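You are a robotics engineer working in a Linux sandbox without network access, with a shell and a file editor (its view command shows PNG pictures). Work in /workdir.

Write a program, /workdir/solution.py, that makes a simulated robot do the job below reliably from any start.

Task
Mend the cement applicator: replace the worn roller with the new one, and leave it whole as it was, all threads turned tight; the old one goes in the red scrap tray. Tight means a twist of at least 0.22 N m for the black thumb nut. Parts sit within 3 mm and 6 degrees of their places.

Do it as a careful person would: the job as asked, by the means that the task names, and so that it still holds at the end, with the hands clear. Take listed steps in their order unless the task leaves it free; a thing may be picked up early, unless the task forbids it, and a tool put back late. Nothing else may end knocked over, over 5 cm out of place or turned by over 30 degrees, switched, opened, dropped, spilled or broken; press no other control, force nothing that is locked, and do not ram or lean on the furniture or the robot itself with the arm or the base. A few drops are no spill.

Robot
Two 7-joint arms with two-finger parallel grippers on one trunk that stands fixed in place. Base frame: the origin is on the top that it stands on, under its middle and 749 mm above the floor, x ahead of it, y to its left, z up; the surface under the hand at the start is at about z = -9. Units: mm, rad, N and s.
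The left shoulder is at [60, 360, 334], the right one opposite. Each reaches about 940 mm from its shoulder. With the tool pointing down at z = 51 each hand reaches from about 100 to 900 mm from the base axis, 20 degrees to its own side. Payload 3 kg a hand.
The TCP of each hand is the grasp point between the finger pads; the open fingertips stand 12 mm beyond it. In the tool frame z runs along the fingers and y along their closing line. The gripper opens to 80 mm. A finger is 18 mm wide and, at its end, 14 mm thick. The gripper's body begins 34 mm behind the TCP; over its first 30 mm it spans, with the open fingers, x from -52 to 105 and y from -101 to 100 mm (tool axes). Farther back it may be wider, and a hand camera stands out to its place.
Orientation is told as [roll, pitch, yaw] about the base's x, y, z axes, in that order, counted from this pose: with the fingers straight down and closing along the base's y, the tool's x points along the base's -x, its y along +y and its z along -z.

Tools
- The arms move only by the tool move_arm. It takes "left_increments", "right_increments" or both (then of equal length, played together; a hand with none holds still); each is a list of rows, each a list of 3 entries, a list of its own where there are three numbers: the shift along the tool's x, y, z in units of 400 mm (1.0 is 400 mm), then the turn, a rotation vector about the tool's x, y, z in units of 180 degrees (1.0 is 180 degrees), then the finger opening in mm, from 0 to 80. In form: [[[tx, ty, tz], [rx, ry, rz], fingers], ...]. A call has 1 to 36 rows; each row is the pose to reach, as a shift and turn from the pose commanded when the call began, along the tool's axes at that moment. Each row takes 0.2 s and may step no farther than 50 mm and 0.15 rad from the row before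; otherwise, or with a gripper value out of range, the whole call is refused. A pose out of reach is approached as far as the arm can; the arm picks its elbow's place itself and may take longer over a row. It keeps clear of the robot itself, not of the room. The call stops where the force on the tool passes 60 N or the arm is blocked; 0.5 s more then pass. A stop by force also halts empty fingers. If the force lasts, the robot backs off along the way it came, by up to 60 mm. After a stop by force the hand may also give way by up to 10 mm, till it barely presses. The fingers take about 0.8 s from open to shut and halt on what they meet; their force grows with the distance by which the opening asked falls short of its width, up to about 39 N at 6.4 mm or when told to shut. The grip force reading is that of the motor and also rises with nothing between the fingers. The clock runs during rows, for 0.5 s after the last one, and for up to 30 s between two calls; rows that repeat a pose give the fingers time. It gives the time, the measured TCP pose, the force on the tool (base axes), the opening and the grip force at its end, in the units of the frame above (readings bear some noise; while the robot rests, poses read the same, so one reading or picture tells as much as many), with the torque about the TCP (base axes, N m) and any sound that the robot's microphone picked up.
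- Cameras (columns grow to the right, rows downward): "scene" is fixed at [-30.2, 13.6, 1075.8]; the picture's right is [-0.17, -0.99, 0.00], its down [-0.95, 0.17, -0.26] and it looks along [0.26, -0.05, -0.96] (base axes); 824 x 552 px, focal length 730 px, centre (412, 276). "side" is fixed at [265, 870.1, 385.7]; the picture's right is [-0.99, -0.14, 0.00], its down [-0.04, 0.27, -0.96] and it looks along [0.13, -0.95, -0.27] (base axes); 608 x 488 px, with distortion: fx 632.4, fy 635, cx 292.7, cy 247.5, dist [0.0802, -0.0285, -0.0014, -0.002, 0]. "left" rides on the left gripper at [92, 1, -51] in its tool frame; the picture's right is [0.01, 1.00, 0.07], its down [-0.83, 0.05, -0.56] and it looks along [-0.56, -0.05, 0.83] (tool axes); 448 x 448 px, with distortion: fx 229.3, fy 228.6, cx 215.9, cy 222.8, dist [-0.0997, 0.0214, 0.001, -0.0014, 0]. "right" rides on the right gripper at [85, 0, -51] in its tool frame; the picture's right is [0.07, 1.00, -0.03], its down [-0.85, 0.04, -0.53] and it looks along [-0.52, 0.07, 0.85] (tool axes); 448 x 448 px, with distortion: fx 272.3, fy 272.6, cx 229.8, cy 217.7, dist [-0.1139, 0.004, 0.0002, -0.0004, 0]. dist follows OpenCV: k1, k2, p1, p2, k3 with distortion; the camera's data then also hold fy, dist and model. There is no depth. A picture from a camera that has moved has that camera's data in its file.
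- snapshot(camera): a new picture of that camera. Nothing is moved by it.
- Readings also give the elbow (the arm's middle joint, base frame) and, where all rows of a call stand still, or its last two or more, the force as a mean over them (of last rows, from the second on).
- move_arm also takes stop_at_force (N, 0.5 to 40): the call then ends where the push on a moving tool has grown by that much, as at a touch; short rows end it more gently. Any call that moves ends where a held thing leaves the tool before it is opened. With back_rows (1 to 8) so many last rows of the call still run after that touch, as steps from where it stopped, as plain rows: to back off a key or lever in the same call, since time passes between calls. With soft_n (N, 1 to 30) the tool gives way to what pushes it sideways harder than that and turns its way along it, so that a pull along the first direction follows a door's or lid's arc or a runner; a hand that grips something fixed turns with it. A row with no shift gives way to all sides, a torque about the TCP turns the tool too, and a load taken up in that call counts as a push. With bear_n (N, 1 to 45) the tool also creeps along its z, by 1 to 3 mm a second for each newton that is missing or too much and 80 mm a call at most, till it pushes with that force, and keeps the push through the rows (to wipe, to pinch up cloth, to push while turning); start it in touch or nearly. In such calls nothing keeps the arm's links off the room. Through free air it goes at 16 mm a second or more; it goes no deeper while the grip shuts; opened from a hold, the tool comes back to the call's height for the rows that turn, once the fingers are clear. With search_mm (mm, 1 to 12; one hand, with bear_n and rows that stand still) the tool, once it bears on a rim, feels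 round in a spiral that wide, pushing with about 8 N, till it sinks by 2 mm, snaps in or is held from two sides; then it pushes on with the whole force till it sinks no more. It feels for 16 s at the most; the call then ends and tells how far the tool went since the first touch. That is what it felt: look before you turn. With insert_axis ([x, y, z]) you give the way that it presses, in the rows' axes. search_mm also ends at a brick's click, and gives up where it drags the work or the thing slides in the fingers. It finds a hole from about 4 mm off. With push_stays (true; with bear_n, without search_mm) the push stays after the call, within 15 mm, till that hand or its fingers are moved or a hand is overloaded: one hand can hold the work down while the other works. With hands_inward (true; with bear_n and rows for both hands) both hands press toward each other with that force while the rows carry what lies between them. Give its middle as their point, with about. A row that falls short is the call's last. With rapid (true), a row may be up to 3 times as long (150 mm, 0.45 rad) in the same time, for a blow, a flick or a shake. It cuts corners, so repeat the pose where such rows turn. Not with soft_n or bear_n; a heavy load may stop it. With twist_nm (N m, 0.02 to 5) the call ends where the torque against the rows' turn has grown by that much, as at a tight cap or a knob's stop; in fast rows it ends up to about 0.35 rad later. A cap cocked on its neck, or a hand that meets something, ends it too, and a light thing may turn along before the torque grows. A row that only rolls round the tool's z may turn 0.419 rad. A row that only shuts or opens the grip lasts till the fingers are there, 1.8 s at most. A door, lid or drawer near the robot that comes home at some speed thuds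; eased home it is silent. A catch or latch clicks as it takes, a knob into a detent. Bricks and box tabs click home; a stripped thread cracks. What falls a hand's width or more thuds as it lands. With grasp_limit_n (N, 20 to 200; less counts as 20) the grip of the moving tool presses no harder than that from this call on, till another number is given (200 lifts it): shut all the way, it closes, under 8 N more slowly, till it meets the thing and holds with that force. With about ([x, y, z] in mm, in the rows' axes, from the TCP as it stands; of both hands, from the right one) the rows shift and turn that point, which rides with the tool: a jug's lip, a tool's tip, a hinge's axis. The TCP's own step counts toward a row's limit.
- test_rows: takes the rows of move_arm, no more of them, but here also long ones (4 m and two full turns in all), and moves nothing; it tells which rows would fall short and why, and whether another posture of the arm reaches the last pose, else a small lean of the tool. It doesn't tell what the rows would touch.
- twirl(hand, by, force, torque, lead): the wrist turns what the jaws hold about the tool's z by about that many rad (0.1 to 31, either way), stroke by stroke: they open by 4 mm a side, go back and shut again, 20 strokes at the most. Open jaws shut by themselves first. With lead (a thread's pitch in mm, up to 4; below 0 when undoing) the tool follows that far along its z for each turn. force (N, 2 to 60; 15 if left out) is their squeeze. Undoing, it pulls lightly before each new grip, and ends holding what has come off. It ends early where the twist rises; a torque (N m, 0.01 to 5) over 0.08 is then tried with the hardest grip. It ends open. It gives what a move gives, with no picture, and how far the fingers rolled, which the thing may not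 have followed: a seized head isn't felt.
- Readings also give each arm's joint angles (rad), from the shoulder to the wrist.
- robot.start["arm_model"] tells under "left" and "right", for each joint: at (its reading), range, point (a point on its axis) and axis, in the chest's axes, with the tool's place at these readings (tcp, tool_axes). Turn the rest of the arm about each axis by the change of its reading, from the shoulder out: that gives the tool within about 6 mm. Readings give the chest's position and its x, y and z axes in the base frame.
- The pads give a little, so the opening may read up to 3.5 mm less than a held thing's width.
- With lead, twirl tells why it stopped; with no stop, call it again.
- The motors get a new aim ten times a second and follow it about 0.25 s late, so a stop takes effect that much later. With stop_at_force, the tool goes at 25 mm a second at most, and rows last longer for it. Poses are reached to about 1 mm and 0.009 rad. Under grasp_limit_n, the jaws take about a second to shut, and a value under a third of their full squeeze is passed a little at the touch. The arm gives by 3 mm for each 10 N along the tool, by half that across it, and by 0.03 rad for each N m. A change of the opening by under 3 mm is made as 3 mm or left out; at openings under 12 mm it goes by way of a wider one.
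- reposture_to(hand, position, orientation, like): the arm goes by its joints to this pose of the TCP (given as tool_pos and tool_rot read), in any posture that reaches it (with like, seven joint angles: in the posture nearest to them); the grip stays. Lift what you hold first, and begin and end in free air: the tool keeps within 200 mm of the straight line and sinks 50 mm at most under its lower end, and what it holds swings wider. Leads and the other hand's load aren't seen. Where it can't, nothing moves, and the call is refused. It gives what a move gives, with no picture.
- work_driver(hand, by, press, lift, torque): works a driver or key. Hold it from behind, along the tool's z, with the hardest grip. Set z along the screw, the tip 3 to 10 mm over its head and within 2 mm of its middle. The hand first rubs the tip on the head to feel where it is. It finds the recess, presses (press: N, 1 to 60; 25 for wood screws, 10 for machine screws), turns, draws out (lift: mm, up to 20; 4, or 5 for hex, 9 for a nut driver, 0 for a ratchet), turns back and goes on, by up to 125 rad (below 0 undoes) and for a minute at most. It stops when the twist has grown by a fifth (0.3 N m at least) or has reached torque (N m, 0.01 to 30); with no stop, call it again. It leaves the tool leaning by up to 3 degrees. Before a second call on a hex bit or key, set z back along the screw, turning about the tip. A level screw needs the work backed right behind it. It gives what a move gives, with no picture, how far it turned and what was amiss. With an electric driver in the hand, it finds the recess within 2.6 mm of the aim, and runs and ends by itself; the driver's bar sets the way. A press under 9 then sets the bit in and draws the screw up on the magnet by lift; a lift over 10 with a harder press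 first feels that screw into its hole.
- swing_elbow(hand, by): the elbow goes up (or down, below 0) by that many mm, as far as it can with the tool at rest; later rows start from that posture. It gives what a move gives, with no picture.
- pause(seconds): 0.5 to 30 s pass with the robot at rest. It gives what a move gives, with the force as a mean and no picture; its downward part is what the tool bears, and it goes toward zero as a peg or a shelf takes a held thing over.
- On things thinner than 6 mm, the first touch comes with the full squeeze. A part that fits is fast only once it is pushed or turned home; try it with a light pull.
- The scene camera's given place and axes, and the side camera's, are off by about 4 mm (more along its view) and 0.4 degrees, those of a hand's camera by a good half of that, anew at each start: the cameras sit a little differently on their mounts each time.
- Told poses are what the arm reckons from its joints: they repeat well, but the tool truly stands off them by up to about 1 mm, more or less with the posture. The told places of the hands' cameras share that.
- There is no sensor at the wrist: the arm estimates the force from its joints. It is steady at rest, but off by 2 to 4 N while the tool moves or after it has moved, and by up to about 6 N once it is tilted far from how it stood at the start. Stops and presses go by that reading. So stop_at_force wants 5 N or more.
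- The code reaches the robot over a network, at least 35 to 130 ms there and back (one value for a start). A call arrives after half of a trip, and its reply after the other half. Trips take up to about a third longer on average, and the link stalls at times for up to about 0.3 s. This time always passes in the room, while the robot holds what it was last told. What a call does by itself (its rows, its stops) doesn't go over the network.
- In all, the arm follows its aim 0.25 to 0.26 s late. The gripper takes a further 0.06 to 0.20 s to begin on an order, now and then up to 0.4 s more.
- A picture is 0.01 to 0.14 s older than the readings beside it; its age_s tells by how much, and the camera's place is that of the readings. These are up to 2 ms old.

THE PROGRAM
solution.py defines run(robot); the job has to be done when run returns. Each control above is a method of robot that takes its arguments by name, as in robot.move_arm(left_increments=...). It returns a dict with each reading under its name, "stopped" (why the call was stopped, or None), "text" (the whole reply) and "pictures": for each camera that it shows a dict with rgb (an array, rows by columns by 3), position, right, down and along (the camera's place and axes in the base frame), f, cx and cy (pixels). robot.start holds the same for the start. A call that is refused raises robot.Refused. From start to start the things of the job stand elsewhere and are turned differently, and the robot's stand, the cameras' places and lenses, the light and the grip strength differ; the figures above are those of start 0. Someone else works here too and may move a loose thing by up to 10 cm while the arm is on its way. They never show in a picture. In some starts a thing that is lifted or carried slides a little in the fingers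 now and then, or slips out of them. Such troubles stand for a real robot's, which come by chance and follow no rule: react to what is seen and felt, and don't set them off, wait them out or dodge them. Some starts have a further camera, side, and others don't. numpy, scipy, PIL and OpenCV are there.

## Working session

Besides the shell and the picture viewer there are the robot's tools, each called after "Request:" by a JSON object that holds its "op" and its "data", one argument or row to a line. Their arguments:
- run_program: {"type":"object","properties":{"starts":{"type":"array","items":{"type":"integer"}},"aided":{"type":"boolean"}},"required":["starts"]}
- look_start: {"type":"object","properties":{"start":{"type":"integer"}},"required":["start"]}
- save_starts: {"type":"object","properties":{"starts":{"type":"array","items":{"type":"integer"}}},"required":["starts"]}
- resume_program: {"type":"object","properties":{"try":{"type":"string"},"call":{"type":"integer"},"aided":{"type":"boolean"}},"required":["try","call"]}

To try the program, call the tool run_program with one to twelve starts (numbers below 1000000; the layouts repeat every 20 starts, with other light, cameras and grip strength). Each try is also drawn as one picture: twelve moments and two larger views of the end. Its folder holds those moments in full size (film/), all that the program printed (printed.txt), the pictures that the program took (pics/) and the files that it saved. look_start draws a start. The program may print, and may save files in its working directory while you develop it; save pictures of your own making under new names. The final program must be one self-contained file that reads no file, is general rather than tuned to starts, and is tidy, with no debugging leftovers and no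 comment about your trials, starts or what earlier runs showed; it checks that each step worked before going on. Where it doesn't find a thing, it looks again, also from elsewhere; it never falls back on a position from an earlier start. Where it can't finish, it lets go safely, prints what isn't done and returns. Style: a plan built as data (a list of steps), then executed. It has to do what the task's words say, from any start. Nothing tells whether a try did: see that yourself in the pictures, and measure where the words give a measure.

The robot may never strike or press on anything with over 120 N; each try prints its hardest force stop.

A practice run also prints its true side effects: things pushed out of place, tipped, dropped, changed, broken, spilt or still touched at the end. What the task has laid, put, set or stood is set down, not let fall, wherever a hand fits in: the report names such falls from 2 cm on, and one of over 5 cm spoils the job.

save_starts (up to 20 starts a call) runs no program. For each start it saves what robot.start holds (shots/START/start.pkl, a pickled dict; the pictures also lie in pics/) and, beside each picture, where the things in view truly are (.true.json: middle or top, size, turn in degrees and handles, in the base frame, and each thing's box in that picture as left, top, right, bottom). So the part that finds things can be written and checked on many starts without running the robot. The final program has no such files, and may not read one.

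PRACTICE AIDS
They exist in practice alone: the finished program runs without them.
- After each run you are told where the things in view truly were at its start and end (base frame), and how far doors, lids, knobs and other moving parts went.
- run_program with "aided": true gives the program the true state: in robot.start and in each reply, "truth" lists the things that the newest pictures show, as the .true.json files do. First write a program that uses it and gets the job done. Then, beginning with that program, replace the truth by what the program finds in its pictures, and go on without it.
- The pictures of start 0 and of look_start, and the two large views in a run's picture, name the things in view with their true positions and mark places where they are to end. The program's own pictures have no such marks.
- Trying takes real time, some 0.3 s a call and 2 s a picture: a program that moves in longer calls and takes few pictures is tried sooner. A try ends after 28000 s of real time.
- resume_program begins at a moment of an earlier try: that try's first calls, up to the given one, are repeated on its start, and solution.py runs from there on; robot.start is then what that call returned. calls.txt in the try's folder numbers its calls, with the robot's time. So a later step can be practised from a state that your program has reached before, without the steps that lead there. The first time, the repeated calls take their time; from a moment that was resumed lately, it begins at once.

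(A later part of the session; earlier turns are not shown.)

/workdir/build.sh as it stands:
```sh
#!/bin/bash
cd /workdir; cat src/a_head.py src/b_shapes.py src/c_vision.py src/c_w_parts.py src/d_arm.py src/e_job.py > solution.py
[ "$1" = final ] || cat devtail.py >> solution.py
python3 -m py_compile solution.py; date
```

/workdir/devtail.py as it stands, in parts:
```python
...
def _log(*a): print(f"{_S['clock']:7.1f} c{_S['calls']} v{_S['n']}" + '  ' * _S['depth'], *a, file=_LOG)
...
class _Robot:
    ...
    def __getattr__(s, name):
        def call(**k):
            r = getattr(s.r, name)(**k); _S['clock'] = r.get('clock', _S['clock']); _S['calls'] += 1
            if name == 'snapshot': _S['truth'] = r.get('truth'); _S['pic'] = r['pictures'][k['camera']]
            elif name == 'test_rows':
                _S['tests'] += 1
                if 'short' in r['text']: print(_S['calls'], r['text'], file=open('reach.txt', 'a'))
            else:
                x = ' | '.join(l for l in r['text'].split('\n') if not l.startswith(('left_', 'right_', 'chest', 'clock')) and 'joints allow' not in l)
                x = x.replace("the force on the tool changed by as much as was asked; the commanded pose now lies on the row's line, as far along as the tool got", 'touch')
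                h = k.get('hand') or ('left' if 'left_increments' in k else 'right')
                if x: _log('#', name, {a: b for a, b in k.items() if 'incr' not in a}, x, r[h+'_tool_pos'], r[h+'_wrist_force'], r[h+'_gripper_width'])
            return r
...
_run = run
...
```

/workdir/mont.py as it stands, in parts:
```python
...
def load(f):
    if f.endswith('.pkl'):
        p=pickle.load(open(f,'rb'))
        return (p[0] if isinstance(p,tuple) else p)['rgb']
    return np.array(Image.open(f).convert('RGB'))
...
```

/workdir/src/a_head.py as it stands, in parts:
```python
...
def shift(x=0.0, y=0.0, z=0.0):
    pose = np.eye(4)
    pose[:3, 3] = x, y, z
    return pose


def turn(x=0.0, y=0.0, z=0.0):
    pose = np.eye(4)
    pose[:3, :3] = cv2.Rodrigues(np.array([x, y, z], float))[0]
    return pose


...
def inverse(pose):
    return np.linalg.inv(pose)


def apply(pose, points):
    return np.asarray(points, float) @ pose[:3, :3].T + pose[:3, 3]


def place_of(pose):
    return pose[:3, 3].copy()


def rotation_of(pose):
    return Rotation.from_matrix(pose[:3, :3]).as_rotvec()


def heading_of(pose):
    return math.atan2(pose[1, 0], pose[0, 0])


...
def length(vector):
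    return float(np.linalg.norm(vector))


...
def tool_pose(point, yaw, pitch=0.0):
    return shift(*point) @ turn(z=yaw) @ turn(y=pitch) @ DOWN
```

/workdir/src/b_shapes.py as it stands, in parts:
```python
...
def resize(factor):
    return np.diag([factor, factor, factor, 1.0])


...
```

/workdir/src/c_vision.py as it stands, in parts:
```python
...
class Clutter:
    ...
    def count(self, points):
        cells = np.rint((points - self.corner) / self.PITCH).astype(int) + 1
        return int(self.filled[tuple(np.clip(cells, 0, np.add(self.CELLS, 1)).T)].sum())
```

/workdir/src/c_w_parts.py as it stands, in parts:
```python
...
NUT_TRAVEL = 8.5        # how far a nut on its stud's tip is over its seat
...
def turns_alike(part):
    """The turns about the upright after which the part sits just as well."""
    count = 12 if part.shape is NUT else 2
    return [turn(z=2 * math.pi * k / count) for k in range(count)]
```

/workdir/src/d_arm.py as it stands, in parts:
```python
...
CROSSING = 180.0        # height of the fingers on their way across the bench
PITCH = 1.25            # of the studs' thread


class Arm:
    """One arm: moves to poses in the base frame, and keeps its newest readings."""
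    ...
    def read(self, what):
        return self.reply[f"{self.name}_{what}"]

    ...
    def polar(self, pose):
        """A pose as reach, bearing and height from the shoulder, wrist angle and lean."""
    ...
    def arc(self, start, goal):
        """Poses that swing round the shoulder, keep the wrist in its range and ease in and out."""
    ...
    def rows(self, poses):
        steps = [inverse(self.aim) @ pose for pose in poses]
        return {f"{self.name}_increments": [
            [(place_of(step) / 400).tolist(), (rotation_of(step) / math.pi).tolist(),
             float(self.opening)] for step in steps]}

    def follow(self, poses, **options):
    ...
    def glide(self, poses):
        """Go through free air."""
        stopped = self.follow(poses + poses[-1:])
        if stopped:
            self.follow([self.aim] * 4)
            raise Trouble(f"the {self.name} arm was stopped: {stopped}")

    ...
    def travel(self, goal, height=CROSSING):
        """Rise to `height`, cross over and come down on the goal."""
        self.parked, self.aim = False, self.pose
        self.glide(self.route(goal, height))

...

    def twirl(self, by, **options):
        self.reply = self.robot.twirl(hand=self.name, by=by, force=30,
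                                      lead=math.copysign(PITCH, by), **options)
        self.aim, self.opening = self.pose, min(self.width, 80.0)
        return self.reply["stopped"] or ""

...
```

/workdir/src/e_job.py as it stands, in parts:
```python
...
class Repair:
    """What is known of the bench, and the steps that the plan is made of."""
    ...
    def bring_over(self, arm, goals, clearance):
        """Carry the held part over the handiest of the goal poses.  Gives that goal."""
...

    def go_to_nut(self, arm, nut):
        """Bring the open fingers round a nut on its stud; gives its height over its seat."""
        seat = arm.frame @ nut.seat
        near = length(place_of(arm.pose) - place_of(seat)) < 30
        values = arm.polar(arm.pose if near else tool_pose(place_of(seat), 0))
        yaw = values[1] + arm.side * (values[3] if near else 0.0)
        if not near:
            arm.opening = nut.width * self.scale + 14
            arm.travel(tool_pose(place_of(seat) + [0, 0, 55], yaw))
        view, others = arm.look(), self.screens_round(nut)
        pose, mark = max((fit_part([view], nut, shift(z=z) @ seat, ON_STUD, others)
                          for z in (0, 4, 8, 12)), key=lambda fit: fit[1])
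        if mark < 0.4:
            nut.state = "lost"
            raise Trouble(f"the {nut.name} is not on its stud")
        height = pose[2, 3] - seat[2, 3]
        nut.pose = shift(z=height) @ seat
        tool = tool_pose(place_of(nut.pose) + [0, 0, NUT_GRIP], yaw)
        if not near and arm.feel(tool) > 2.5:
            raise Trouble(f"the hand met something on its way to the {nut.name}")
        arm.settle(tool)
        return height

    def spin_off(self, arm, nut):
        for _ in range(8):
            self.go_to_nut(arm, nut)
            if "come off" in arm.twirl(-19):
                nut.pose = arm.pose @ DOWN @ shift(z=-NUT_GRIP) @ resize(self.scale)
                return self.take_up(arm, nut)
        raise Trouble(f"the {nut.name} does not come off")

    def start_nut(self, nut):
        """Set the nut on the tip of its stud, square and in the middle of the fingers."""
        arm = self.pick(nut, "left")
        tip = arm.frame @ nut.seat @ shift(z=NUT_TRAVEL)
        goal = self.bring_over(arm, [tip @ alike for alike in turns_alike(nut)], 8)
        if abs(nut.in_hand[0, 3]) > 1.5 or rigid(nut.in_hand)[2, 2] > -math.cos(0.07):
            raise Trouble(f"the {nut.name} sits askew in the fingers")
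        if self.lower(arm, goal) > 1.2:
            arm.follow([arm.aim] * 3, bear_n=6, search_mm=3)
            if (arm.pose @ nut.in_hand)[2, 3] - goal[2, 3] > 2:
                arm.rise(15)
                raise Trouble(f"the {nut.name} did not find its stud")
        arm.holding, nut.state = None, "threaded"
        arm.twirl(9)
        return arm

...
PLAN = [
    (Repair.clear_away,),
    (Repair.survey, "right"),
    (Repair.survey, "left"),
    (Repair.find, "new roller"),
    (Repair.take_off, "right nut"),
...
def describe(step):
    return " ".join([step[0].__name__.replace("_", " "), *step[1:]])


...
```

```bash
cd /workdir && ls runs/011_start0 && grep -v ' > ' runs/011_start0/log.txt | cut -c1-260 | head -70; head -3 runs/011_start0/reach.txt | cut -c1-400; head -5 runs/011_start0/calls.txt; tail -5 runs/011_start0/calls.txt; cat dev.py mont.py
```

```text
calls.txt
film
film.png
log.txt
pics
printed.txt
reach.txt
solution.py
states.txt
views.pkl
    0.0 c0 v0 STEP clear away cpu 0
   11.6 c2 v0 STEP survey right cpu 0
   59.4 c25 v11 < free_spot [170.   -20.    -9.73] 
   59.4 c25 v11 STEP survey left cpu 7
  110.2 c49 v22 < free_spot [170.   -25.    -9.27] 
  110.2 c49 v22 STEP find new roller cpu 12
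  121.8 c57 v26   < examine . [234.69 221.14  12.34] y39.2 zx0.5 zy0.0 marks n6 max0.91 last0.83 TRUE [234.0, 221.0, 12.0] y39.0 t0 err [0.69 0.14 0.34]
  121.8 c57 v26 < locate . 
  121.8 c57 v26 STEP take off right nut cpu 13
  129.1 c61 v28 < free_spot [170.   -20.    -9.27] 
  142.5 c67 v29   < go_to_nut 0.41 [357.93 -58.27  78.82] y-0.9 zx0.0 zy0.0 marks n4 max0.82 last0.25 TRUE [358.0, -58.0, 78.0] y-91.0 t0 err [-0.07 -0.27  0.82]
  210.5 c68 v29   # twirl {'hand': 'left', 'by': -19, 'force': 30, 'lead': -1.25} fingers rolled: -15.01 | strokes: 6 [357.8, -57.7, 87.9] [-1.2, 0.9, -0.3] 44.6
  213.6 c72 v30   < go_to_nut 2.82 [357.93 -58.27  81.23] y-0.9 zx0.0 zy0.0 marks n4 max0.84 last0.26 TRUE [358.0, -58.0, 81.0] y52.0 t0 err [-0.07 -0.27  0.23]
  276.0 c73 v30   # twirl {'hand': 'left', 'by': -19, 'force': 30, 'lead': -1.25} fingers rolled: -12.566 | strokes: 5 [357.8, -57.5, 89.1] [0.5, 0.2, -1.4] 45.0
  279.2 c77 v31   < go_to_nut 5.47 [357.93 -58.27  83.88] y-0.9 zx0.0 zy0.0 marks n4 max0.89 last0.27 TRUE [358.0, -58.0, 84.0] y58.0 t0 err [-0.07 -0.27 -0.12]
  342.1 c78 v31   # twirl {'hand': 'left', 'by': -19, 'force': 30, 'lead': -1.25} fingers rolled: -12.566 | strokes: 5 [357.7, -58.2, 92.6] [-1.1, 1.3, -1.8] 43.2
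  345.4 c82 v32   < go_to_nut 8.16 [357.93 -58.27  86.58] y-0.9 zx0.0 zy0.0 marks n4 max0.86 last0.86 TRUE [358.0, -58.0, 86.0] y64.0 t0 err [-0.07 -0.27  0.58]
  363.1 c83 v32   # twirl {'hand': 'left', 'by': -19, 'force': 30, 'lead': -1.25} fingers rolled: -3.142 | strokes: 2 | stopped: it has come off its thread and is still held [357.9, -58.3, 98.5] [0.2, 1.4, -0.9] 27.0
  366.1 c85 v33   < measure_in_hand . [ 0.38 -0.19 -6.46] y-0.0 zx-0.6 zy-0.0 w27.0 marks n1 max0.83 last0.83 TRUE [358.0, -58.0, 127.0] y-116.0 t0 err [ 0.14 -0.34  0.34]
  366.1 c96 v33     ! best_pose Trouble('no pose of the hand for the right nut is clear and in reach')
  366.1 c96 v33   ! bring_over Trouble('no pose of the hand for the right nut is clear and in reach')
  366.1 c96 v33 ! set_down Trouble('no pose of the hand for the right nut is clear and in reach')
  369.5 c108 v33       ! best_pose Trouble('no pose of the hand for the right nut is clear and in reach')
  369.5 c108 v33     ! bring_over Trouble('no pose of the hand for the right nut is clear and in reach')
  369.5 c108 v33   ! set_down Trouble('no pose of the hand for the right nut is clear and in reach')
  369.5 c108 v33 ! recover Trouble('no pose of the hand for the right nut is clear and in reach')
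  369.5 c119 v33       ! best_pose Trouble('no pose of the hand for the right nut is clear and in reach')
  369.5 c119 v33     ! bring_over Trouble('no pose of the hand for the right nut is clear and in reach')
  369.5 c119 v33   ! set_down Trouble('no pose of the hand for the right nut is clear and in reach')
  369.5 c119 v33 ! recover Trouble('no pose of the hand for the right nut is clear and in reach')
  369.5 c130 v33       ! best_pose Trouble('no pose of the hand for the right nut is clear and in reach')
  369.5 c130 v33     ! bring_over Trouble('no pose of the hand for the right nut is clear and in reach')
  369.5 c130 v33   ! set_down Trouble('no pose of the hand for the right nut is clear and in reach')
  369.5 c130 v33 ! recover Trouble('no pose of the hand for the right nut is clear and in reach')
  369.5 c141 v33       ! best_pose Trouble('no pose of the hand for the right nut is clear and in reach')
  369.5 c141 v33     ! bring_over Trouble('no pose of the hand for the right nut is clear and in reach')
  369.5 c141 v33   ! set_down Trouble('no pose of the hand for the right nut is clear and in reach')
  369.5 c141 v33 ! recover Trouble('no pose of the hand for the right nut is clear and in reach')
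  369.5 c152 v33       ! best_pose Trouble('no pose of the hand for the right nut is clear and in reach')
  369.5 c152 v33     ! bring_over Trouble('no pose of the hand for the right nut is clear and in reach')
  369.5 c152 v33   ! set_down Trouble('no pose of the hand for the right nut is clear and in reach')
  369.5 c152 v33 ! recover Trouble('no pose of the hand for the right nut is clear and in reach')
  369.5 c152 v33 END
86 left hand would fall short: row 4, 5, 6, 7, 8, 9, 10, 11, 12, 13, 14, 15, 16, 17 (row 4: the arm would meet the robot's body; short by 11.0 mm and 0.192 rad; another posture of the arm reaches the last pose)
87 left hand would fall short: row 4, 5, 6, 7, 8, 9, 10, 11, 12, 13, 14, 15, 16 (row 4: the arm would meet the robot's body; short by 18.0 mm and 0.279 rad; another posture of the arm reaches the last pose)
88 left hand would fall short: row 4, 5, 6, 7, 8, 9, 10, 11, 12, 13, 14, 15, 16, 17, 18, 19 (row 4: the arm would meet the robot's body; short by 7.0 mm and 0.14 rad; another posture of the arm reaches the last pose)
1 5.2 s move_arm
2 11.6 s move_arm
3 16.9 s move_arm
4 17.0 s snapshot
5 22.3 s move_arm
148 373.2 s test_rows
149 373.3 s test_rows
150 373.4 s test_rows
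151 373.4 s test_rows
152 373.5 s test_rows
import pickle,glob,sys,time
for f in sorted(glob.glob('/workdir/src/[a-z]_*.py')): exec(compile(open(f).read(),f,'exec'))
from mont import mont
np.set_printoptions(suppress=True,precision=2,linewidth=170)
def overlay(view,bodies,others=(),sc=3,crop=None,col=(255,0,255),gamma=0.7):
    im=cv2.resize((255*(np.clip(view.rgb,0,255)/255)**gamma).astype(np.uint8),None,fx=sc,fy=sc,interpolation=cv2.INTER_CUBIC)
    for shape,pose in bodies:
        for pr in shape:
            w=apply(pose,pr.edges_seen_from(apply(inverse(pose),view.pose[:3,3]))[0])
            px,ok=view.project(w); ok&=~view.hidden(w,[*bodies,*others])
            for u,v in (px[ok]+0.5)*sc-0.5: im[int(round(v)),int(round(u))]=col; im[int(round(v)),int(round(u))+1]=col
    if crop is not None:
        c=view.project([crop[0]])[0][0]*sc; h=crop[1]*sc
        im=cv2.getRectSubPix(im,(int(2*h),int(2*h)),(round(c[0])+.5,round(c[1])+.5))
    return im
def trueA(T):
    w=[t for t in T if t['name']=='worn roller'][0]; s=w['size'][0]/188
    return shift(w['centre'][0],w['centre'][1],w['centre'][2]-57*s)@turn(z=math.radians(w['yaw']+90)),s
import sys,pickle,numpy as np,cv2
from PIL import Image
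def load(f):
    if f.endswith('.pkl'):
        p=pickle.load(open(f,'rb'))
        return (p[0] if isinstance(p,tuple) else p)['rgb']
    return np.array(Image.open(f).convert('RGB'))
def mont(ims,cols,out,sc=1):
    h=max(i.shape[0] for i in ims); w=max(i.shape[1] for i in ims)
    rows=(len(ims)+cols-1)//cols
    M=np.zeros((rows*h,cols*w,3),np.uint8)
    for k,i in enumerate(ims): M[k//cols*h:k//cols*h+i.shape[0],k%cols*w:k%cols*w+i.shape[1]]=i if i.ndim==3 else i[...,None]
    if sc!=1: M=cv2.resize(M,None,fx=sc,fy=sc,interpolation=cv2.INTER_CUBIC if sc>1 else cv2.INTER_AREA)
    Image.fromarray(M).save(out)
if __name__=='__main__':
    mont([load(f) for f in sys.argv[3:]],int(sys.argv[1]),'v/m.png',float(sys.argv[2]))
```

View /workdir/start0/pics/000_scene.png

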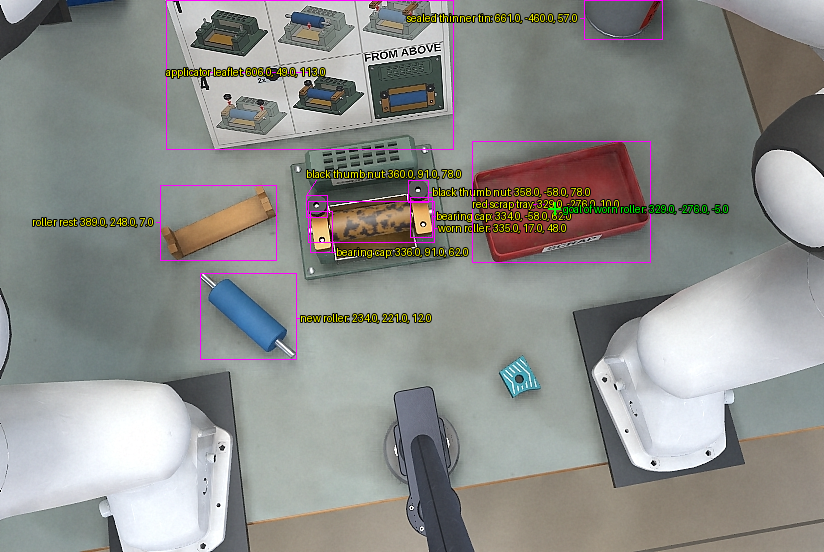

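```bash
cd /workdir && python3 -c "
import pickle
s=pickle.load(open('shots/0/start.pkl','rb'))
print(s.keys())
import pprint; pprint.pprint(s['arm_model']['left'])
"
cat > solution.py <<'E'
def run(robot):
    def show(t,r): print(t, r['clock'], r['left_tool_pos'], r['left_tool_rot'], r['left_joint angles'], r['left_elbow'], r['left_gripper_width'], r.get('stopped'))
    show('start', robot.start)
    r=robot.swing_elbow(hand='left', by=400); show('swing', r); print(r['text'][-300:])
    r=robot.swing_elbow(hand='left', by=400); show('swing', r)
    import math
    p=r['left_tool_pos']; b=math.atan2(p[1]-360,p[0]-60)
    r=robot.reposture_to(hand='left', position=[p[0],p[1],200], orientation=[0,0,b], like=[b,0,0,2.1,0,1.1,0]); show('rep', r); print(r['text'][-300:])
E
```

```text
dict_keys(['stopped', 'text', 'clock', 'left_tool_pos', 'left_tool_rot', 'left_wrist_force', 'left_ft_torque', 'left_gripper_width', 'left_finger_force', 'left_joint angles', 'left_elbow', 'right_tool_pos', 'right_tool_rot', 'right_wrist_force', 'right_ft_torque', 'right_gripper_width', 'right_finger_force', 'right_joint angles', 'right_elbow', 'chest position', 'chest axes', 'pictures', 'arm_model'])
{'at': [0.0925, -0.12601, 0.02409, 2.12791, 0.00297, 1.13953, 0.11467],
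 'axis': [[0.0, 0.0, -1.0],
          [0.0923, 0.9957, 0.0],
          [0.1252, -0.0116, -0.9921],
          [0.1161, 0.9932, 0.003],
          [-0.9026, 0.1042, 0.4178],
          [0.1149, 0.9934, 0.0004],
          [-0.0003, -0.0004, 1.0]],
 'point': [[60.0, 360.0, 0.0],
           [60.0, 360.0, 0.0],
           [20.4, 363.7, 313.5],
           [101.7, 354.1, 323.9],
           [482.5, 309.9, 238.4],
           [482.5, 309.9, 238.4],
           [570.0, 299.8, 131.5]],
 'range': [[-2.86234, 2.86234],
           [-1.72788, 1.72788],
           [-2.86234, 2.86234],
           [0.10472, 3.03687],
           [-2.86234, 2.86234],
           [-0.57596, 3.12414],
           [-3.64774, 2.07694]],
 'slides': [False, False, False, False, False, False, False],
 'tcp': [570.0, 299.9, 31.5],
 'tool_axes': [[-1.0, 0.0004, -0.0003],
               [0.0004, 1.0, 0.0004],
               [0.0003, 0.0004, -1.0]]}
```

Request:
{"op": "resume_program", "data": {
  "try": "011_start0",
  "call": 85
}}

```text
start 0: the program ran to its end; ended at 372 s after 3 calls; force stops 0; side effects: applicator nut is still touched; picture: runs/012_start0/film.png
truly, at the start (base frame, mm): new roller middle [234.0, 221.0, 12.0], turned 39.0 degrees; bearing cap middle [336.0, 91.0, 62.0], turned -91.0 degrees; bearing cap middle [334.0, -58.0, 62.0], turned -91.0 degrees; black thumb nut middle [360.0, 91.0, 78.0], turned -91.0 degrees; black thumb nut middle [358.0, -58.0, 78.0], turned -91.0 degrees; worn roller middle [335.0, 17.0, 48.0], turned -91.0 degrees; applicator scrap top [329.0, -276.0, -5.0], turned -87.0 degrees; applicator leaflet middle [606.0, 49.0, 113.0], turned -91.0 degrees; sealed thinner tin middle [661.0, -460.0, 57.0], turned -8.0 degrees; roller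 rest middle [389.0, 248.0, 7.0], turned -74.0 degrees; red scrap tray middle [329.0, -276.0, 10.0], turned -87.0 degrees
truly, at the end (base frame, mm): new roller middle [234.0, 221.0, 12.0], turned 39.0 degrees; bearing cap middle [336.0, 91.0, 62.0], turned -91.0 degrees; bearing cap middle [334.0, -58.0, 62.0], turned -91.0 degrees; black thumb nut middle [360.0, 91.0, 78.0], turned -91.0 degrees; black thumb nut middle [358.0, -58.0, 193.0], turned 103.0 degrees; worn roller middle [335.0, 17.0, 48.0], turned -91.0 degrees; applicator scrap top [329.0, -276.0, -5.0], turned -87.0 degrees; applicator leaflet middle [606.0, 49.0, 113.0], turned -91.0 degrees; red scrap tray middle [329.0, -276.0, 10.0], turned -87.0 degrees; waist insert middle [73.0, -159.0, -2.0], turned -73.0 degrees; roller rest middle [389.0, 248.0, 7.0], turned -74.0 degrees
start 366.1 [357.9, -58.7, 133.5] [-0.005, 0.0, 1.51] [2.08, 0.524, -1.096, 2.309, 0.738, 0.717, 1.955] [31.0, 158.2, 589.0] 27.0 None
swing 367.2 [358.1, -58.3, 133.3] [-0.005, 0.0, 1.511] [1.95, 0.419, -0.963, 2.327, 0.578, 0.648, 2.059] [60.0, 176.0, 604.1] 27.0 None
 0.4]
right_ft_torque: [0.03, -0.21, 0.25]
right_gripper_width: 79.9
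right_finger_force: 0.0
right_joint angles: [-0.356, -0.574, -0.379, 2.595, -0.229, 1.1, -0.574]
right_elbow: [-51.1, -350.9, 641.0]
chest position: [0.1, -0.2, 334.0]
chest axes: [[1.0, 0.0, 0.0], [0.0, 1.0, 0.0], [0.0, 0.0, 1.0]]
swing 368.0 [358.0, -58.4, 133.2] [-0.005, 0.0, 1.511] [1.95, 0.419, -0.963, 2.327, 0.579, 0.648, 2.059] [60.0, 176.0, 604.1] 27.0 None
rep 372.0 [357.7, -58.4, 199.8] [-0.002, -0.002, -0.946] [-0.03, 0.162, 0.981, 2.33, -0.199, 0.73, 0.147] [158.0, 294.2, 639.1] 27.0 None
, 0.4]
right_ft_torque: [0.04, -0.2, 0.25]
right_gripper_width: 79.9
right_finger_force: 0.0
right_joint angles: [-0.356, -0.574, -0.379, 2.595, -0.229, 1.1, -0.574]
right_elbow: [-51.1, -350.9, 641.0]
chest position: [0.1, -0.2, 334.0]
chest axes: [[1.0, 0.0, 0.0], [0.0, 1.0, 0.0], [0.0, 0.0, 1.0]]
```

```bash
cd /workdir && python3 - <<'E'
import re
def sub(f,a,b):
    s=open(f).read(); assert s.count(a)==1,(f,a,s.count(a)); open(f,'w').write(s.replace(a,b))
sub('src/d_arm.py','''        steps = [inverse(self.aim) @ pose for pose in poses]
        return {f"{self.name}_increments": [
            [(place_of(step) / 400).tolist(), (rotation_of(step) / math.pi).tolist(),
             float(self.opening)] for step in steps]}
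''','''        rows, rotation = [], np.zeros(3)
        for step in (inverse(self.aim) @ pose for pose in poses):
            short_way = rotation_of(step) / math.pi
            long_way = short_way * (1 - 2 / max(length(short_way), 1e-9))
            rotation = min(short_way, long_way, key=lambda way: length(way - rotation))
            rows.append([(place_of(step) / 400).tolist(), rotation.tolist(), float(self.opening)])
        return {f"{self.name}_increments": rows}
''')
sub('src/d_arm.py','''    def twirl(self, by, **options):''','''    def stroke_yaw(self, point, way):
        """The yaw from which a twirl's strokes, that way round, have the most room."""
        bearing = self.polar(tool_pose(point, 0))[1]
        return bearing + self.side * self.WRIST_MIDDLE + way * STROKE / 2

    def twirl(self, by, **options):''')
sub('src/d_arm.py','''PITCH = 1.25            # of the studs' thread
''','''PITCH = 1.25            # of the studs' thread
STROKE = 2.5            # one turn of the wrist in a twirl
ON, OFF = 1, -1         # the ways to turn a nut
''')
sub('src/e_job.py','''    def go_to_nut(self, arm, nut):
        """Bring the open fingers round a nut on its stud; gives its height over its seat."""
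        seat = arm.frame @ nut.seat
        near = length(place_of(arm.pose) - place_of(seat)) < 30
        values = arm.polar(arm.pose if near else tool_pose(place_of(seat), 0))
        yaw = values[1] + arm.side * (values[3] if near else 0.0)
        if not near:
            arm.opening = nut.width * self.scale + 14
            arm.travel(tool_pose(place_of(seat) + [0, 0, 55], yaw))
''','''    def go_to_nut(self, arm, nut, way):
        """Bring the open fingers round a nut on its stud; gives its height over its seat."""
        seat = arm.frame @ nut.seat
        near = length(place_of(arm.pose) - place_of(seat)) < 30
        yaw = arm.stroke_yaw(place_of(seat), way)
        arm.opening = nut.width * self.scale + 14
        if near:
            arm.glide(arm.arc(arm.aim, tool_pose((*seat[:2, 3], arm.aim[2, 3]), yaw)))
        else:
            arm.travel(tool_pose(place_of(seat) + [0, 0, 55], yaw))
''')
s=open('src/e_job.py').read()
s=s.replace('''            self.go_to_nut(arm, nut)
            if "come off"''','''            self.go_to_nut(arm, nut, OFF)
            if "come off"''').replace('self.go_to_nut(arm, nut)','self.go_to_nut(arm, nut, ON)')
open('src/e_job.py','w').write(s)
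sub('src/e_job.py','''        tip = arm.frame @ nut.seat @ shift(z=NUT_TRAVEL)
        goal = self.bring_over(arm, [tip @ alike for alike in turns_alike(nut)], 8)
''','''        tip = apply(arm.frame @ nut.seat, [0, 0, NUT_TRAVEL])
        yaw = heading_of(tool_pose(tip, arm.stroke_yaw(tip, ON)) @ nut.in_hand)
        goal = self.bring_over(arm, [shift(*tip) @ turn(z=yaw) @ resize(self.scale)], 8)
''')
sub('devtail.py','''def run(robot):
    _run(_Robot(robot)); _log('END')''','''_RESUME = None
def run(robot):
    robot = _Robot(robot)
    if _RESUME:
        robot.start = robot.pause(seconds=0.5); del PLAN[:_RESUME[0]]; st = pickle.loads(bytes.fromhex(_RESUME[1])); _S['calls'] += _RESUME[2]; init = Repair.__init__
        def init2(s, r):
            init(s, r); s.frame, s.tray = st['frame'], st['tray']
            for n, v in st['parts'].items(): s.parts[n].state, s.parts[n].pose, s.parts[n].in_hand = v
            for n, v in st['arms'].items(): s.arms[n].__dict__.update(v)
        Repair.__init__ = init2
    _run(robot); _log('END')
''')
sub('devtail.py',"r[h+'_gripper_width'])","r[h+'_gripper_width'], 'j7', r[h+'_joint angles'][6])")
E
cat > resume.sh <<'E'
#!/bin/bash
# resume.sh RUN "step words"
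cd /workdir; ./build.sh; python3 - "$1" "$2" <<'P'
import sys
from dev import *
l=[l for l in open(f'runs/{sys.argv[1]}/states.txt') if ' '.join(l.split()[1:-1])==sys.argv[2]][0].split()
k=[describe(s) for s in PLAN].index(sys.argv[2])
open('solution.py','a').write(f'\n_RESUME = ({k}, "{l[-1]}", {l[0]})\n'); print('call',l[0])
P
E
chmod +x resume.sh
cat > ed.py <<'E'
def sub(f,a,b):
    f='/workdir/'+f; s=open(f).read(); assert s.count(a)==1,(f,a,s.count(a)); open(f,'w').write(s.replace(a,b))
E
./build.sh
```

```text
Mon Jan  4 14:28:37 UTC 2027
```

Request:
{"op": "run_program", "data": {
  "starts": [0,3,10,15,5,4],
  "aided": true
}}

```text
start 0: the program ran to its end; ended at 856 s after 267 calls; force stops 0; side effects: none; picture: runs/013_start0/film.png
truly, at the start (base frame, mm): new roller middle [234.0, 221.0, 12.0], turned 39.0 degrees; bearing cap middle [336.0, 91.0, 62.0], turned -91.0 degrees; bearing cap middle [334.0, -58.0, 62.0], turned -91.0 degrees; black thumb nut middle [360.0, 91.0, 78.0], turned -91.0 degrees; black thumb nut middle [358.0, -58.0, 78.0], turned -91.0 degrees; worn roller middle [335.0, 17.0, 48.0], turned -91.0 degrees; applicator scrap top [329.0, -276.0, -5.0], turned -87.0 degrees; applicator leaflet middle [606.0, 49.0, 113.0], turned -91.0 degrees; sealed thinner tin middle [661.0, -460.0, 57.0], turned -8.0 degrees; roller rest middle [389.0, 248.0, 7.0], turned -74.0 degrees; red scrap tray middle [329.0, -276.0, 10.0], turned -87.0 degrees
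truly, at the end (base frame, mm): new roller middle [234.0, 221.0, 12.0], turned 39.0 degrees; bearing cap middle [334.0, 472.0, 3.0], turned -107.0 degrees; bearing cap middle [453.0, 440.0, -2.0], turned -90.0 degrees; black thumb nut middle [509.0, 368.0, 0.0], turned -113.0 degrees; black thumb nut middle [170.0, -19.0, 0.0], turned 143.0 degrees; worn roller middle [335.0, 17.0, 48.0], turned -91.0 degrees; applicator scrap top [329.0, -276.0, -5.0], turned -87.0 degrees; applicator leaflet middle [606.0, 49.0, 113.0], turned -91.0 degrees; roller rest middle [389.0, 248.0, 7.0], turned -74.0 degrees; red scrap tray middle [329.0, -276.0, 10.0], turned -87.0 degrees; waist insert middle [73.0, -159.0, -2.0], turned -73.0 degrees
take off left cap: the left cap slipped out of the fingers
take off left cap: no pose of the hand for the left cap is clear and in reach
take off left cap: no pose of the hand for the left cap is clear and in reach
take off left cap: no pose of the hand for the left cap is clear and in reach
take off left cap: no pose of the hand for the left cap is clear and in reach
take off left cap: no pose of the hand for the left cap is clear and in reach
Not done: take off left cap; scrap worn roller; seat new roller; seat left cap; seat right cap; screw on left nut; screw on right nut; inspect; clear away

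start 3: the program ran to its end; ended at 232 s after 88 calls; force stops 0; side effects: the hand isn't clear of applicator cap; picture: runs/013_start3/film.png
truly, at the start (base frame, mm): new roller middle [490.0, 250.0, 17.0], turned 114.0 degrees; bearing cap middle [335.0, 105.0, 68.0], turned -96.0 degrees; bearing cap middle [318.0, -47.0, 68.0], turned -96.0 degrees; black thumb nut middle [359.0, 103.0, 88.0], turned -106.0 degrees; black thumb nut middle [342.0, -50.0, 87.0], turned 55.0 degrees; worn roller middle [326.0, 29.0, 54.0], turned -96.0 degrees; applicator scrap top [333.0, -238.0, -1.0], turned -82.0 degrees; applicator leaflet middle [586.0, -88.0, 120.0], turned -93.0 degrees; red scrap tray middle [333.0, -238.0, 15.0], turned -82.0 degrees; roller rest middle [371.0, 305.0, 12.0], turned -132.0 degrees; sealed thinner tin middle [685.0, -498.0, 58.0], turned -43.0 degrees
truly, at the end (base frame, mm): new roller middle [490.0, 250.0, 17.0], turned 114.0 degrees; bearing cap middle [335.0, 105.0, 68.0], turned -96.0 degrees; bearing cap middle [318.0, -47.0, 68.0], turned -96.0 degrees; black thumb nut middle [359.0, 103.0, 88.0], turned -106.0 degrees; black thumb nut middle [342.0, -50.0, 91.0], turned -46.0 degrees; worn roller middle [326.0, 29.0, 54.0], turned -96.0 degrees; applicator scrap top [333.0, -238.0, -1.0], turned -82.0 degrees; red scrap tray middle [333.0, -238.0, 15.0], turned -82.0 degrees; applicator leaflet middle [586.0, -88.0, 120.0], turned -93.0 degrees; waist insert middle [125.0, -160.0, 2.0], turned -128.0 degrees; roller rest middle [371.0, 305.0, 12.0], turned -132.0 degrees
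take off right nut: row 1 steps farther than a row can; nothing moved
take off right nut: row 1 steps farther than a row can; nothing moved
take off right nut: row 1 steps farther than a row can; nothing moved
take off right nut: row 1 steps farther than a row can; nothing moved
take off right nut: row 1 steps farther than a row can; nothing moved
take off right nut: row 1 steps farther than a row can; nothing moved
Not done: take off right nut; take off left nut; take off right cap; take off left cap; scrap worn roller; seat new roller; seat left cap; seat right cap; screw on left nut; screw on right nut; inspect; clear away

start 10: the program ran to its end; ended at 938 s after 349 calls; force stops 2, the hardest at 112 N; side effects: applicator worn is still touched; picture: runs/013_start10/film.png
truly, at the start (base frame, mm): new roller middle [95.0, 184.0, 19.0], turned 22.0 degrees; bearing cap middle [274.0, 89.0, 70.0], turned -95.0 degrees; bearing cap middle [261.0, -62.0, 70.0], turned -95.0 degrees; black thumb nut middle [298.0, 87.0, 87.0], turned 18.0 degrees; black thumb nut middle [285.0, -64.0, 86.0], turned -95.0 degrees; worn roller middle [268.0, 14.0, 55.0], turned -95.0 degrees; applicator scrap top [275.0, -271.0, 0.0], turned -101.0 degrees; applicator leaflet middle [545.0, -6.0, 140.0], turned -100.0 degrees; sealed thinner tin middle [644.0, -520.0, 61.0], turned 21.0 degrees; roller rest middle [272.0, 297.0, 19.0], turned -55.0 degrees
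truly, at the end (base frame, mm): new roller middle [95.0, 184.0, 19.0], turned 22.0 degrees; bearing cap middle [526.0, 342.0, 4.0], turned -90.0 degrees; bearing cap middle [473.0, 452.0, 4.0], turned -90.0 degrees; black thumb nut middle [386.0, 418.0, 6.0], turned 41.0 degrees; black thumb nut middle [433.0, 337.0, 6.0], turned -132.0 degrees; worn roller middle [444.0, -355.0, 54.0], turned -180.0 degrees; applicator scrap top [275.0, -271.0, 0.0], turned -101.0 degrees; red scrap tray middle [275.0, -271.0, 16.0], turned -101.0 degrees; sealed thinner tin middle [644.0, -520.0, 61.0], turned 21.0 degrees; applicator leaflet middle [558.0, -41.0, 140.0], turned -93.0 degrees; waist insert middle [101.0, -174.0, 4.0], turned -74.0 degrees; roller rest middle [272.0, 297.0, 19.0], turned -55.0 degrees
scrap worn roller: no pose of the hand for the worn roller is clear and in reach
scrap worn roller: no pose of the hand for the worn roller is clear and in reach
scrap worn roller: something lies where the worn roller was to go
scrap worn roller: something lies where the worn roller was to go
scrap worn roller: the hand met something on its way to the worn roller
scrap worn roller: no pose of the hand for the worn roller is clear and in reach
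Not done: scrap worn roller; seat new roller; seat left cap; seat right cap; screw on left nut; screw on right nut; inspect; clear away

start 15: the program ran to its end; ended at 1812 s after 567 calls; force stops 0; side effects: none; picture: runs/013_start15/film.png
truly, at the start (base frame, mm): new roller middle [404.0, 169.0, 14.0], turned -3.0 degrees; bearing cap middle [309.0, 101.0, 68.0], turned -93.0 degrees; bearing cap middle [301.0, -59.0, 68.0], turned -93.0 degrees; black thumb nut middle [335.0, 100.0, 86.0], turned -93.0 degrees; black thumb nut middle [326.0, -60.0, 87.0], turned -30.0 degrees; worn roller middle [305.0, 21.0, 53.0], turned -93.0 degrees; applicator scrap top [327.0, -242.0, -4.0], turned -103.0 degrees; applicator leaflet middle [672.0, -93.0, 131.0], turned -92.0 degrees; red scrap tray middle [327.0, -242.0, 12.0], turned -103.0 degrees; sealed thinner tin middle [691.0, -470.0, 59.0], turned 50.0 degrees; roller rest middle [371.0, 289.0, 10.0], turned -93.0 degrees
truly, at the end (base frame, mm): new roller middle [305.0, 21.0, 53.0], turned -93.0 degrees; bearing cap middle [310.0, 101.0, 68.0], turned -93.0 degrees; bearing cap middle [301.0, -59.0, 68.0], turned -93.0 degrees; black thumb nut middle [335.0, 100.0, 86.0], turned -28.0 degrees; black thumb nut middle [326.0, -60.0, 86.0], turned -17.0 degrees; worn roller middle [322.0, -240.0, 19.0], turned -103.0 degrees; applicator scrap top [327.0, -242.0, -4.0], turned -103.0 degrees
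screw on left nut: the left nut is not where it was
screw on right nut: the right nut is not where it was
screw on right nut: the right nut is not where it was
screw on right nut: the right nut is not where it was
screw on right nut: the right nut is not where it was
screw on right nut: the right nut is not where it was
The applicator is mended, and the worn roller is in the scrap tray.

start 5: the program ran to its end; ended at 235 s after 88 calls; force stops 0; side effects: none; picture: runs/013_start5/film.png
truly, at the start (base frame, mm): new roller middle [371.0, 245.0, 20.0], turned 161.0 degrees; bearing cap middle [320.0, 114.0, 67.0], turned -84.0 degrees; bearing cap middle [336.0, -46.0, 67.0], turned -84.0 degrees; black thumb nut middle [346.0, 116.0, 85.0], turned -84.0 degrees; black thumb nut middle [361.0, -44.0, 86.0], turned -150.0 degrees; worn roller middle [328.0, 34.0, 52.0], turned -84.0 degrees; applicator scrap top [371.0, -259.0, -6.0], turned -73.0 degrees; applicator leaflet middle [648.0, 94.0, 121.0], turned -95.0 degrees; red scrap tray middle [371.0, -259.0, 9.0], turned -73.0 degrees; roller rest middle [352.0, 275.0, 8.0], turned -112.0 degrees; sealed thinner tin middle [763.0, -380.0, 54.0], turned -1.0 degrees
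truly, at the end (base frame, mm): new roller middle [371.0, 245.0, 20.0], turned 161.0 degrees; bearing cap middle [320.0, 114.0, 67.0], turned -84.0 degrees; bearing cap middle [336.0, -46.0, 67.0], turned -84.0 degrees; black thumb nut middle [346.0, 116.0, 85.0], turned -84.0 degrees; black thumb nut middle [361.0, -44.0, 90.0], turned 113.0 degrees; worn roller middle [328.0, 34.0, 52.0], turned -84.0 degrees; applicator scrap top [371.0, -259.0, -6.0], turned -73.0 degrees; waist insert middle [177.0, -104.0, -3.0], turned -39.0 degrees; red scrap tray middle [371.0, -259.0, 9.0], turned -73.0 degrees; applicator leaflet middle [648.0, 94.0, 121.0], turned -95.0 degrees; roller rest middle [352.0, 275.0, 8.0], turned -112.0 degrees
take off right nut: row 1 steps farther than a row can; nothing moved
take off right nut: row 1 steps farther than a row can; nothing moved
take off right nut: row 1 steps farther than a row can; nothing moved
take off right nut: row 1 steps farther than a row can; nothing moved
take off right nut: row 1 steps farther than a row can; nothing moved
take off right nut: row 1 steps farther than a row can; nothing moved
Not done: take off right nut; take off left nut; take off right cap; take off left cap; scrap worn roller; seat new roller; seat left cap; seat right cap; screw on left nut; screw on right nut; inspect; clear away

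start 4: the program ran to its end; ended at 237 s after 88 calls; force stops 0; side effects: the hand isn't clear of applicator cap; picture: runs/013_start4/film.png
truly, at the start (base frame, mm): new roller middle [236.0, 292.0, 19.0], turned 44.0 degrees; bearing cap middle [339.0, 129.0, 66.0], turned -96.0 degrees; bearing cap middle [325.0, -11.0, 66.0], turned -96.0 degrees; black thumb nut middle [362.0, 127.0, 82.0], turned -96.0 degrees; black thumb nut middle [347.0, -14.0, 82.0], turned 139.0 degrees; worn roller middle [332.0, 59.0, 53.0], turned -96.0 degrees; applicator scrap top [322.0, -232.0, 3.0], turned -94.0 degrees; applicator leaflet middle [567.0, 0.0, 130.0], turned -107.0 degrees; roller rest middle [442.0, 335.0, 14.0], turned -66.0 degrees; sealed thinner tin middle [617.0, -413.0, 63.0], turned -5.0 degrees
truly, at the end (base frame, mm): new roller middle [236.0, 292.0, 19.0], turned 44.0 degrees; bearing cap middle [339.0, 129.0, 66.0], turned -96.0 degrees; bearing cap middle [325.0, -11.0, 66.0], turned -96.0 degrees; black thumb nut middle [362.0, 127.0, 82.0], turned -96.0 degrees; black thumb nut middle [347.0, -14.0, 86.0], turned 38.0 degrees; worn roller middle [332.0, 59.0, 53.0], turned -96.0 degrees; applicator scrap top [322.0, -232.0, 3.0], turned -94.0 degrees; applicator leaflet middle [567.0, 0.0, 130.0], turned -107.0 degrees; red scrap tray middle [322.0, -232.0, 20.0], turned -94.0 degrees; waist insert middle [100.0, -155.0, 5.0], turned -100.0 degrees; roller rest middle [442.0, 335.0, 14.0], turned -66.0 degrees; sealed thinner tin middle [617.0, -413.0, 63.0], turned -5.0 degrees
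take off right nut: row 1 steps farther than a row can; nothing moved
take off right nut: row 1 steps farther than a row can; nothing moved
take off right nut: row 1 steps farther than a row can; nothing moved
take off right nut: row 1 steps farther than a row can; nothing moved
take off right nut: row 1 steps farther than a row can; nothing moved
take off right nut: row 1 steps farther than a row can; nothing moved
Not done: take off right nut; take off left nut; take off right cap; take off left cap; scrap worn roller; seat new roller; seat left cap; seat right cap; screw on left nut; screw on right nut; inspect; clear away
```

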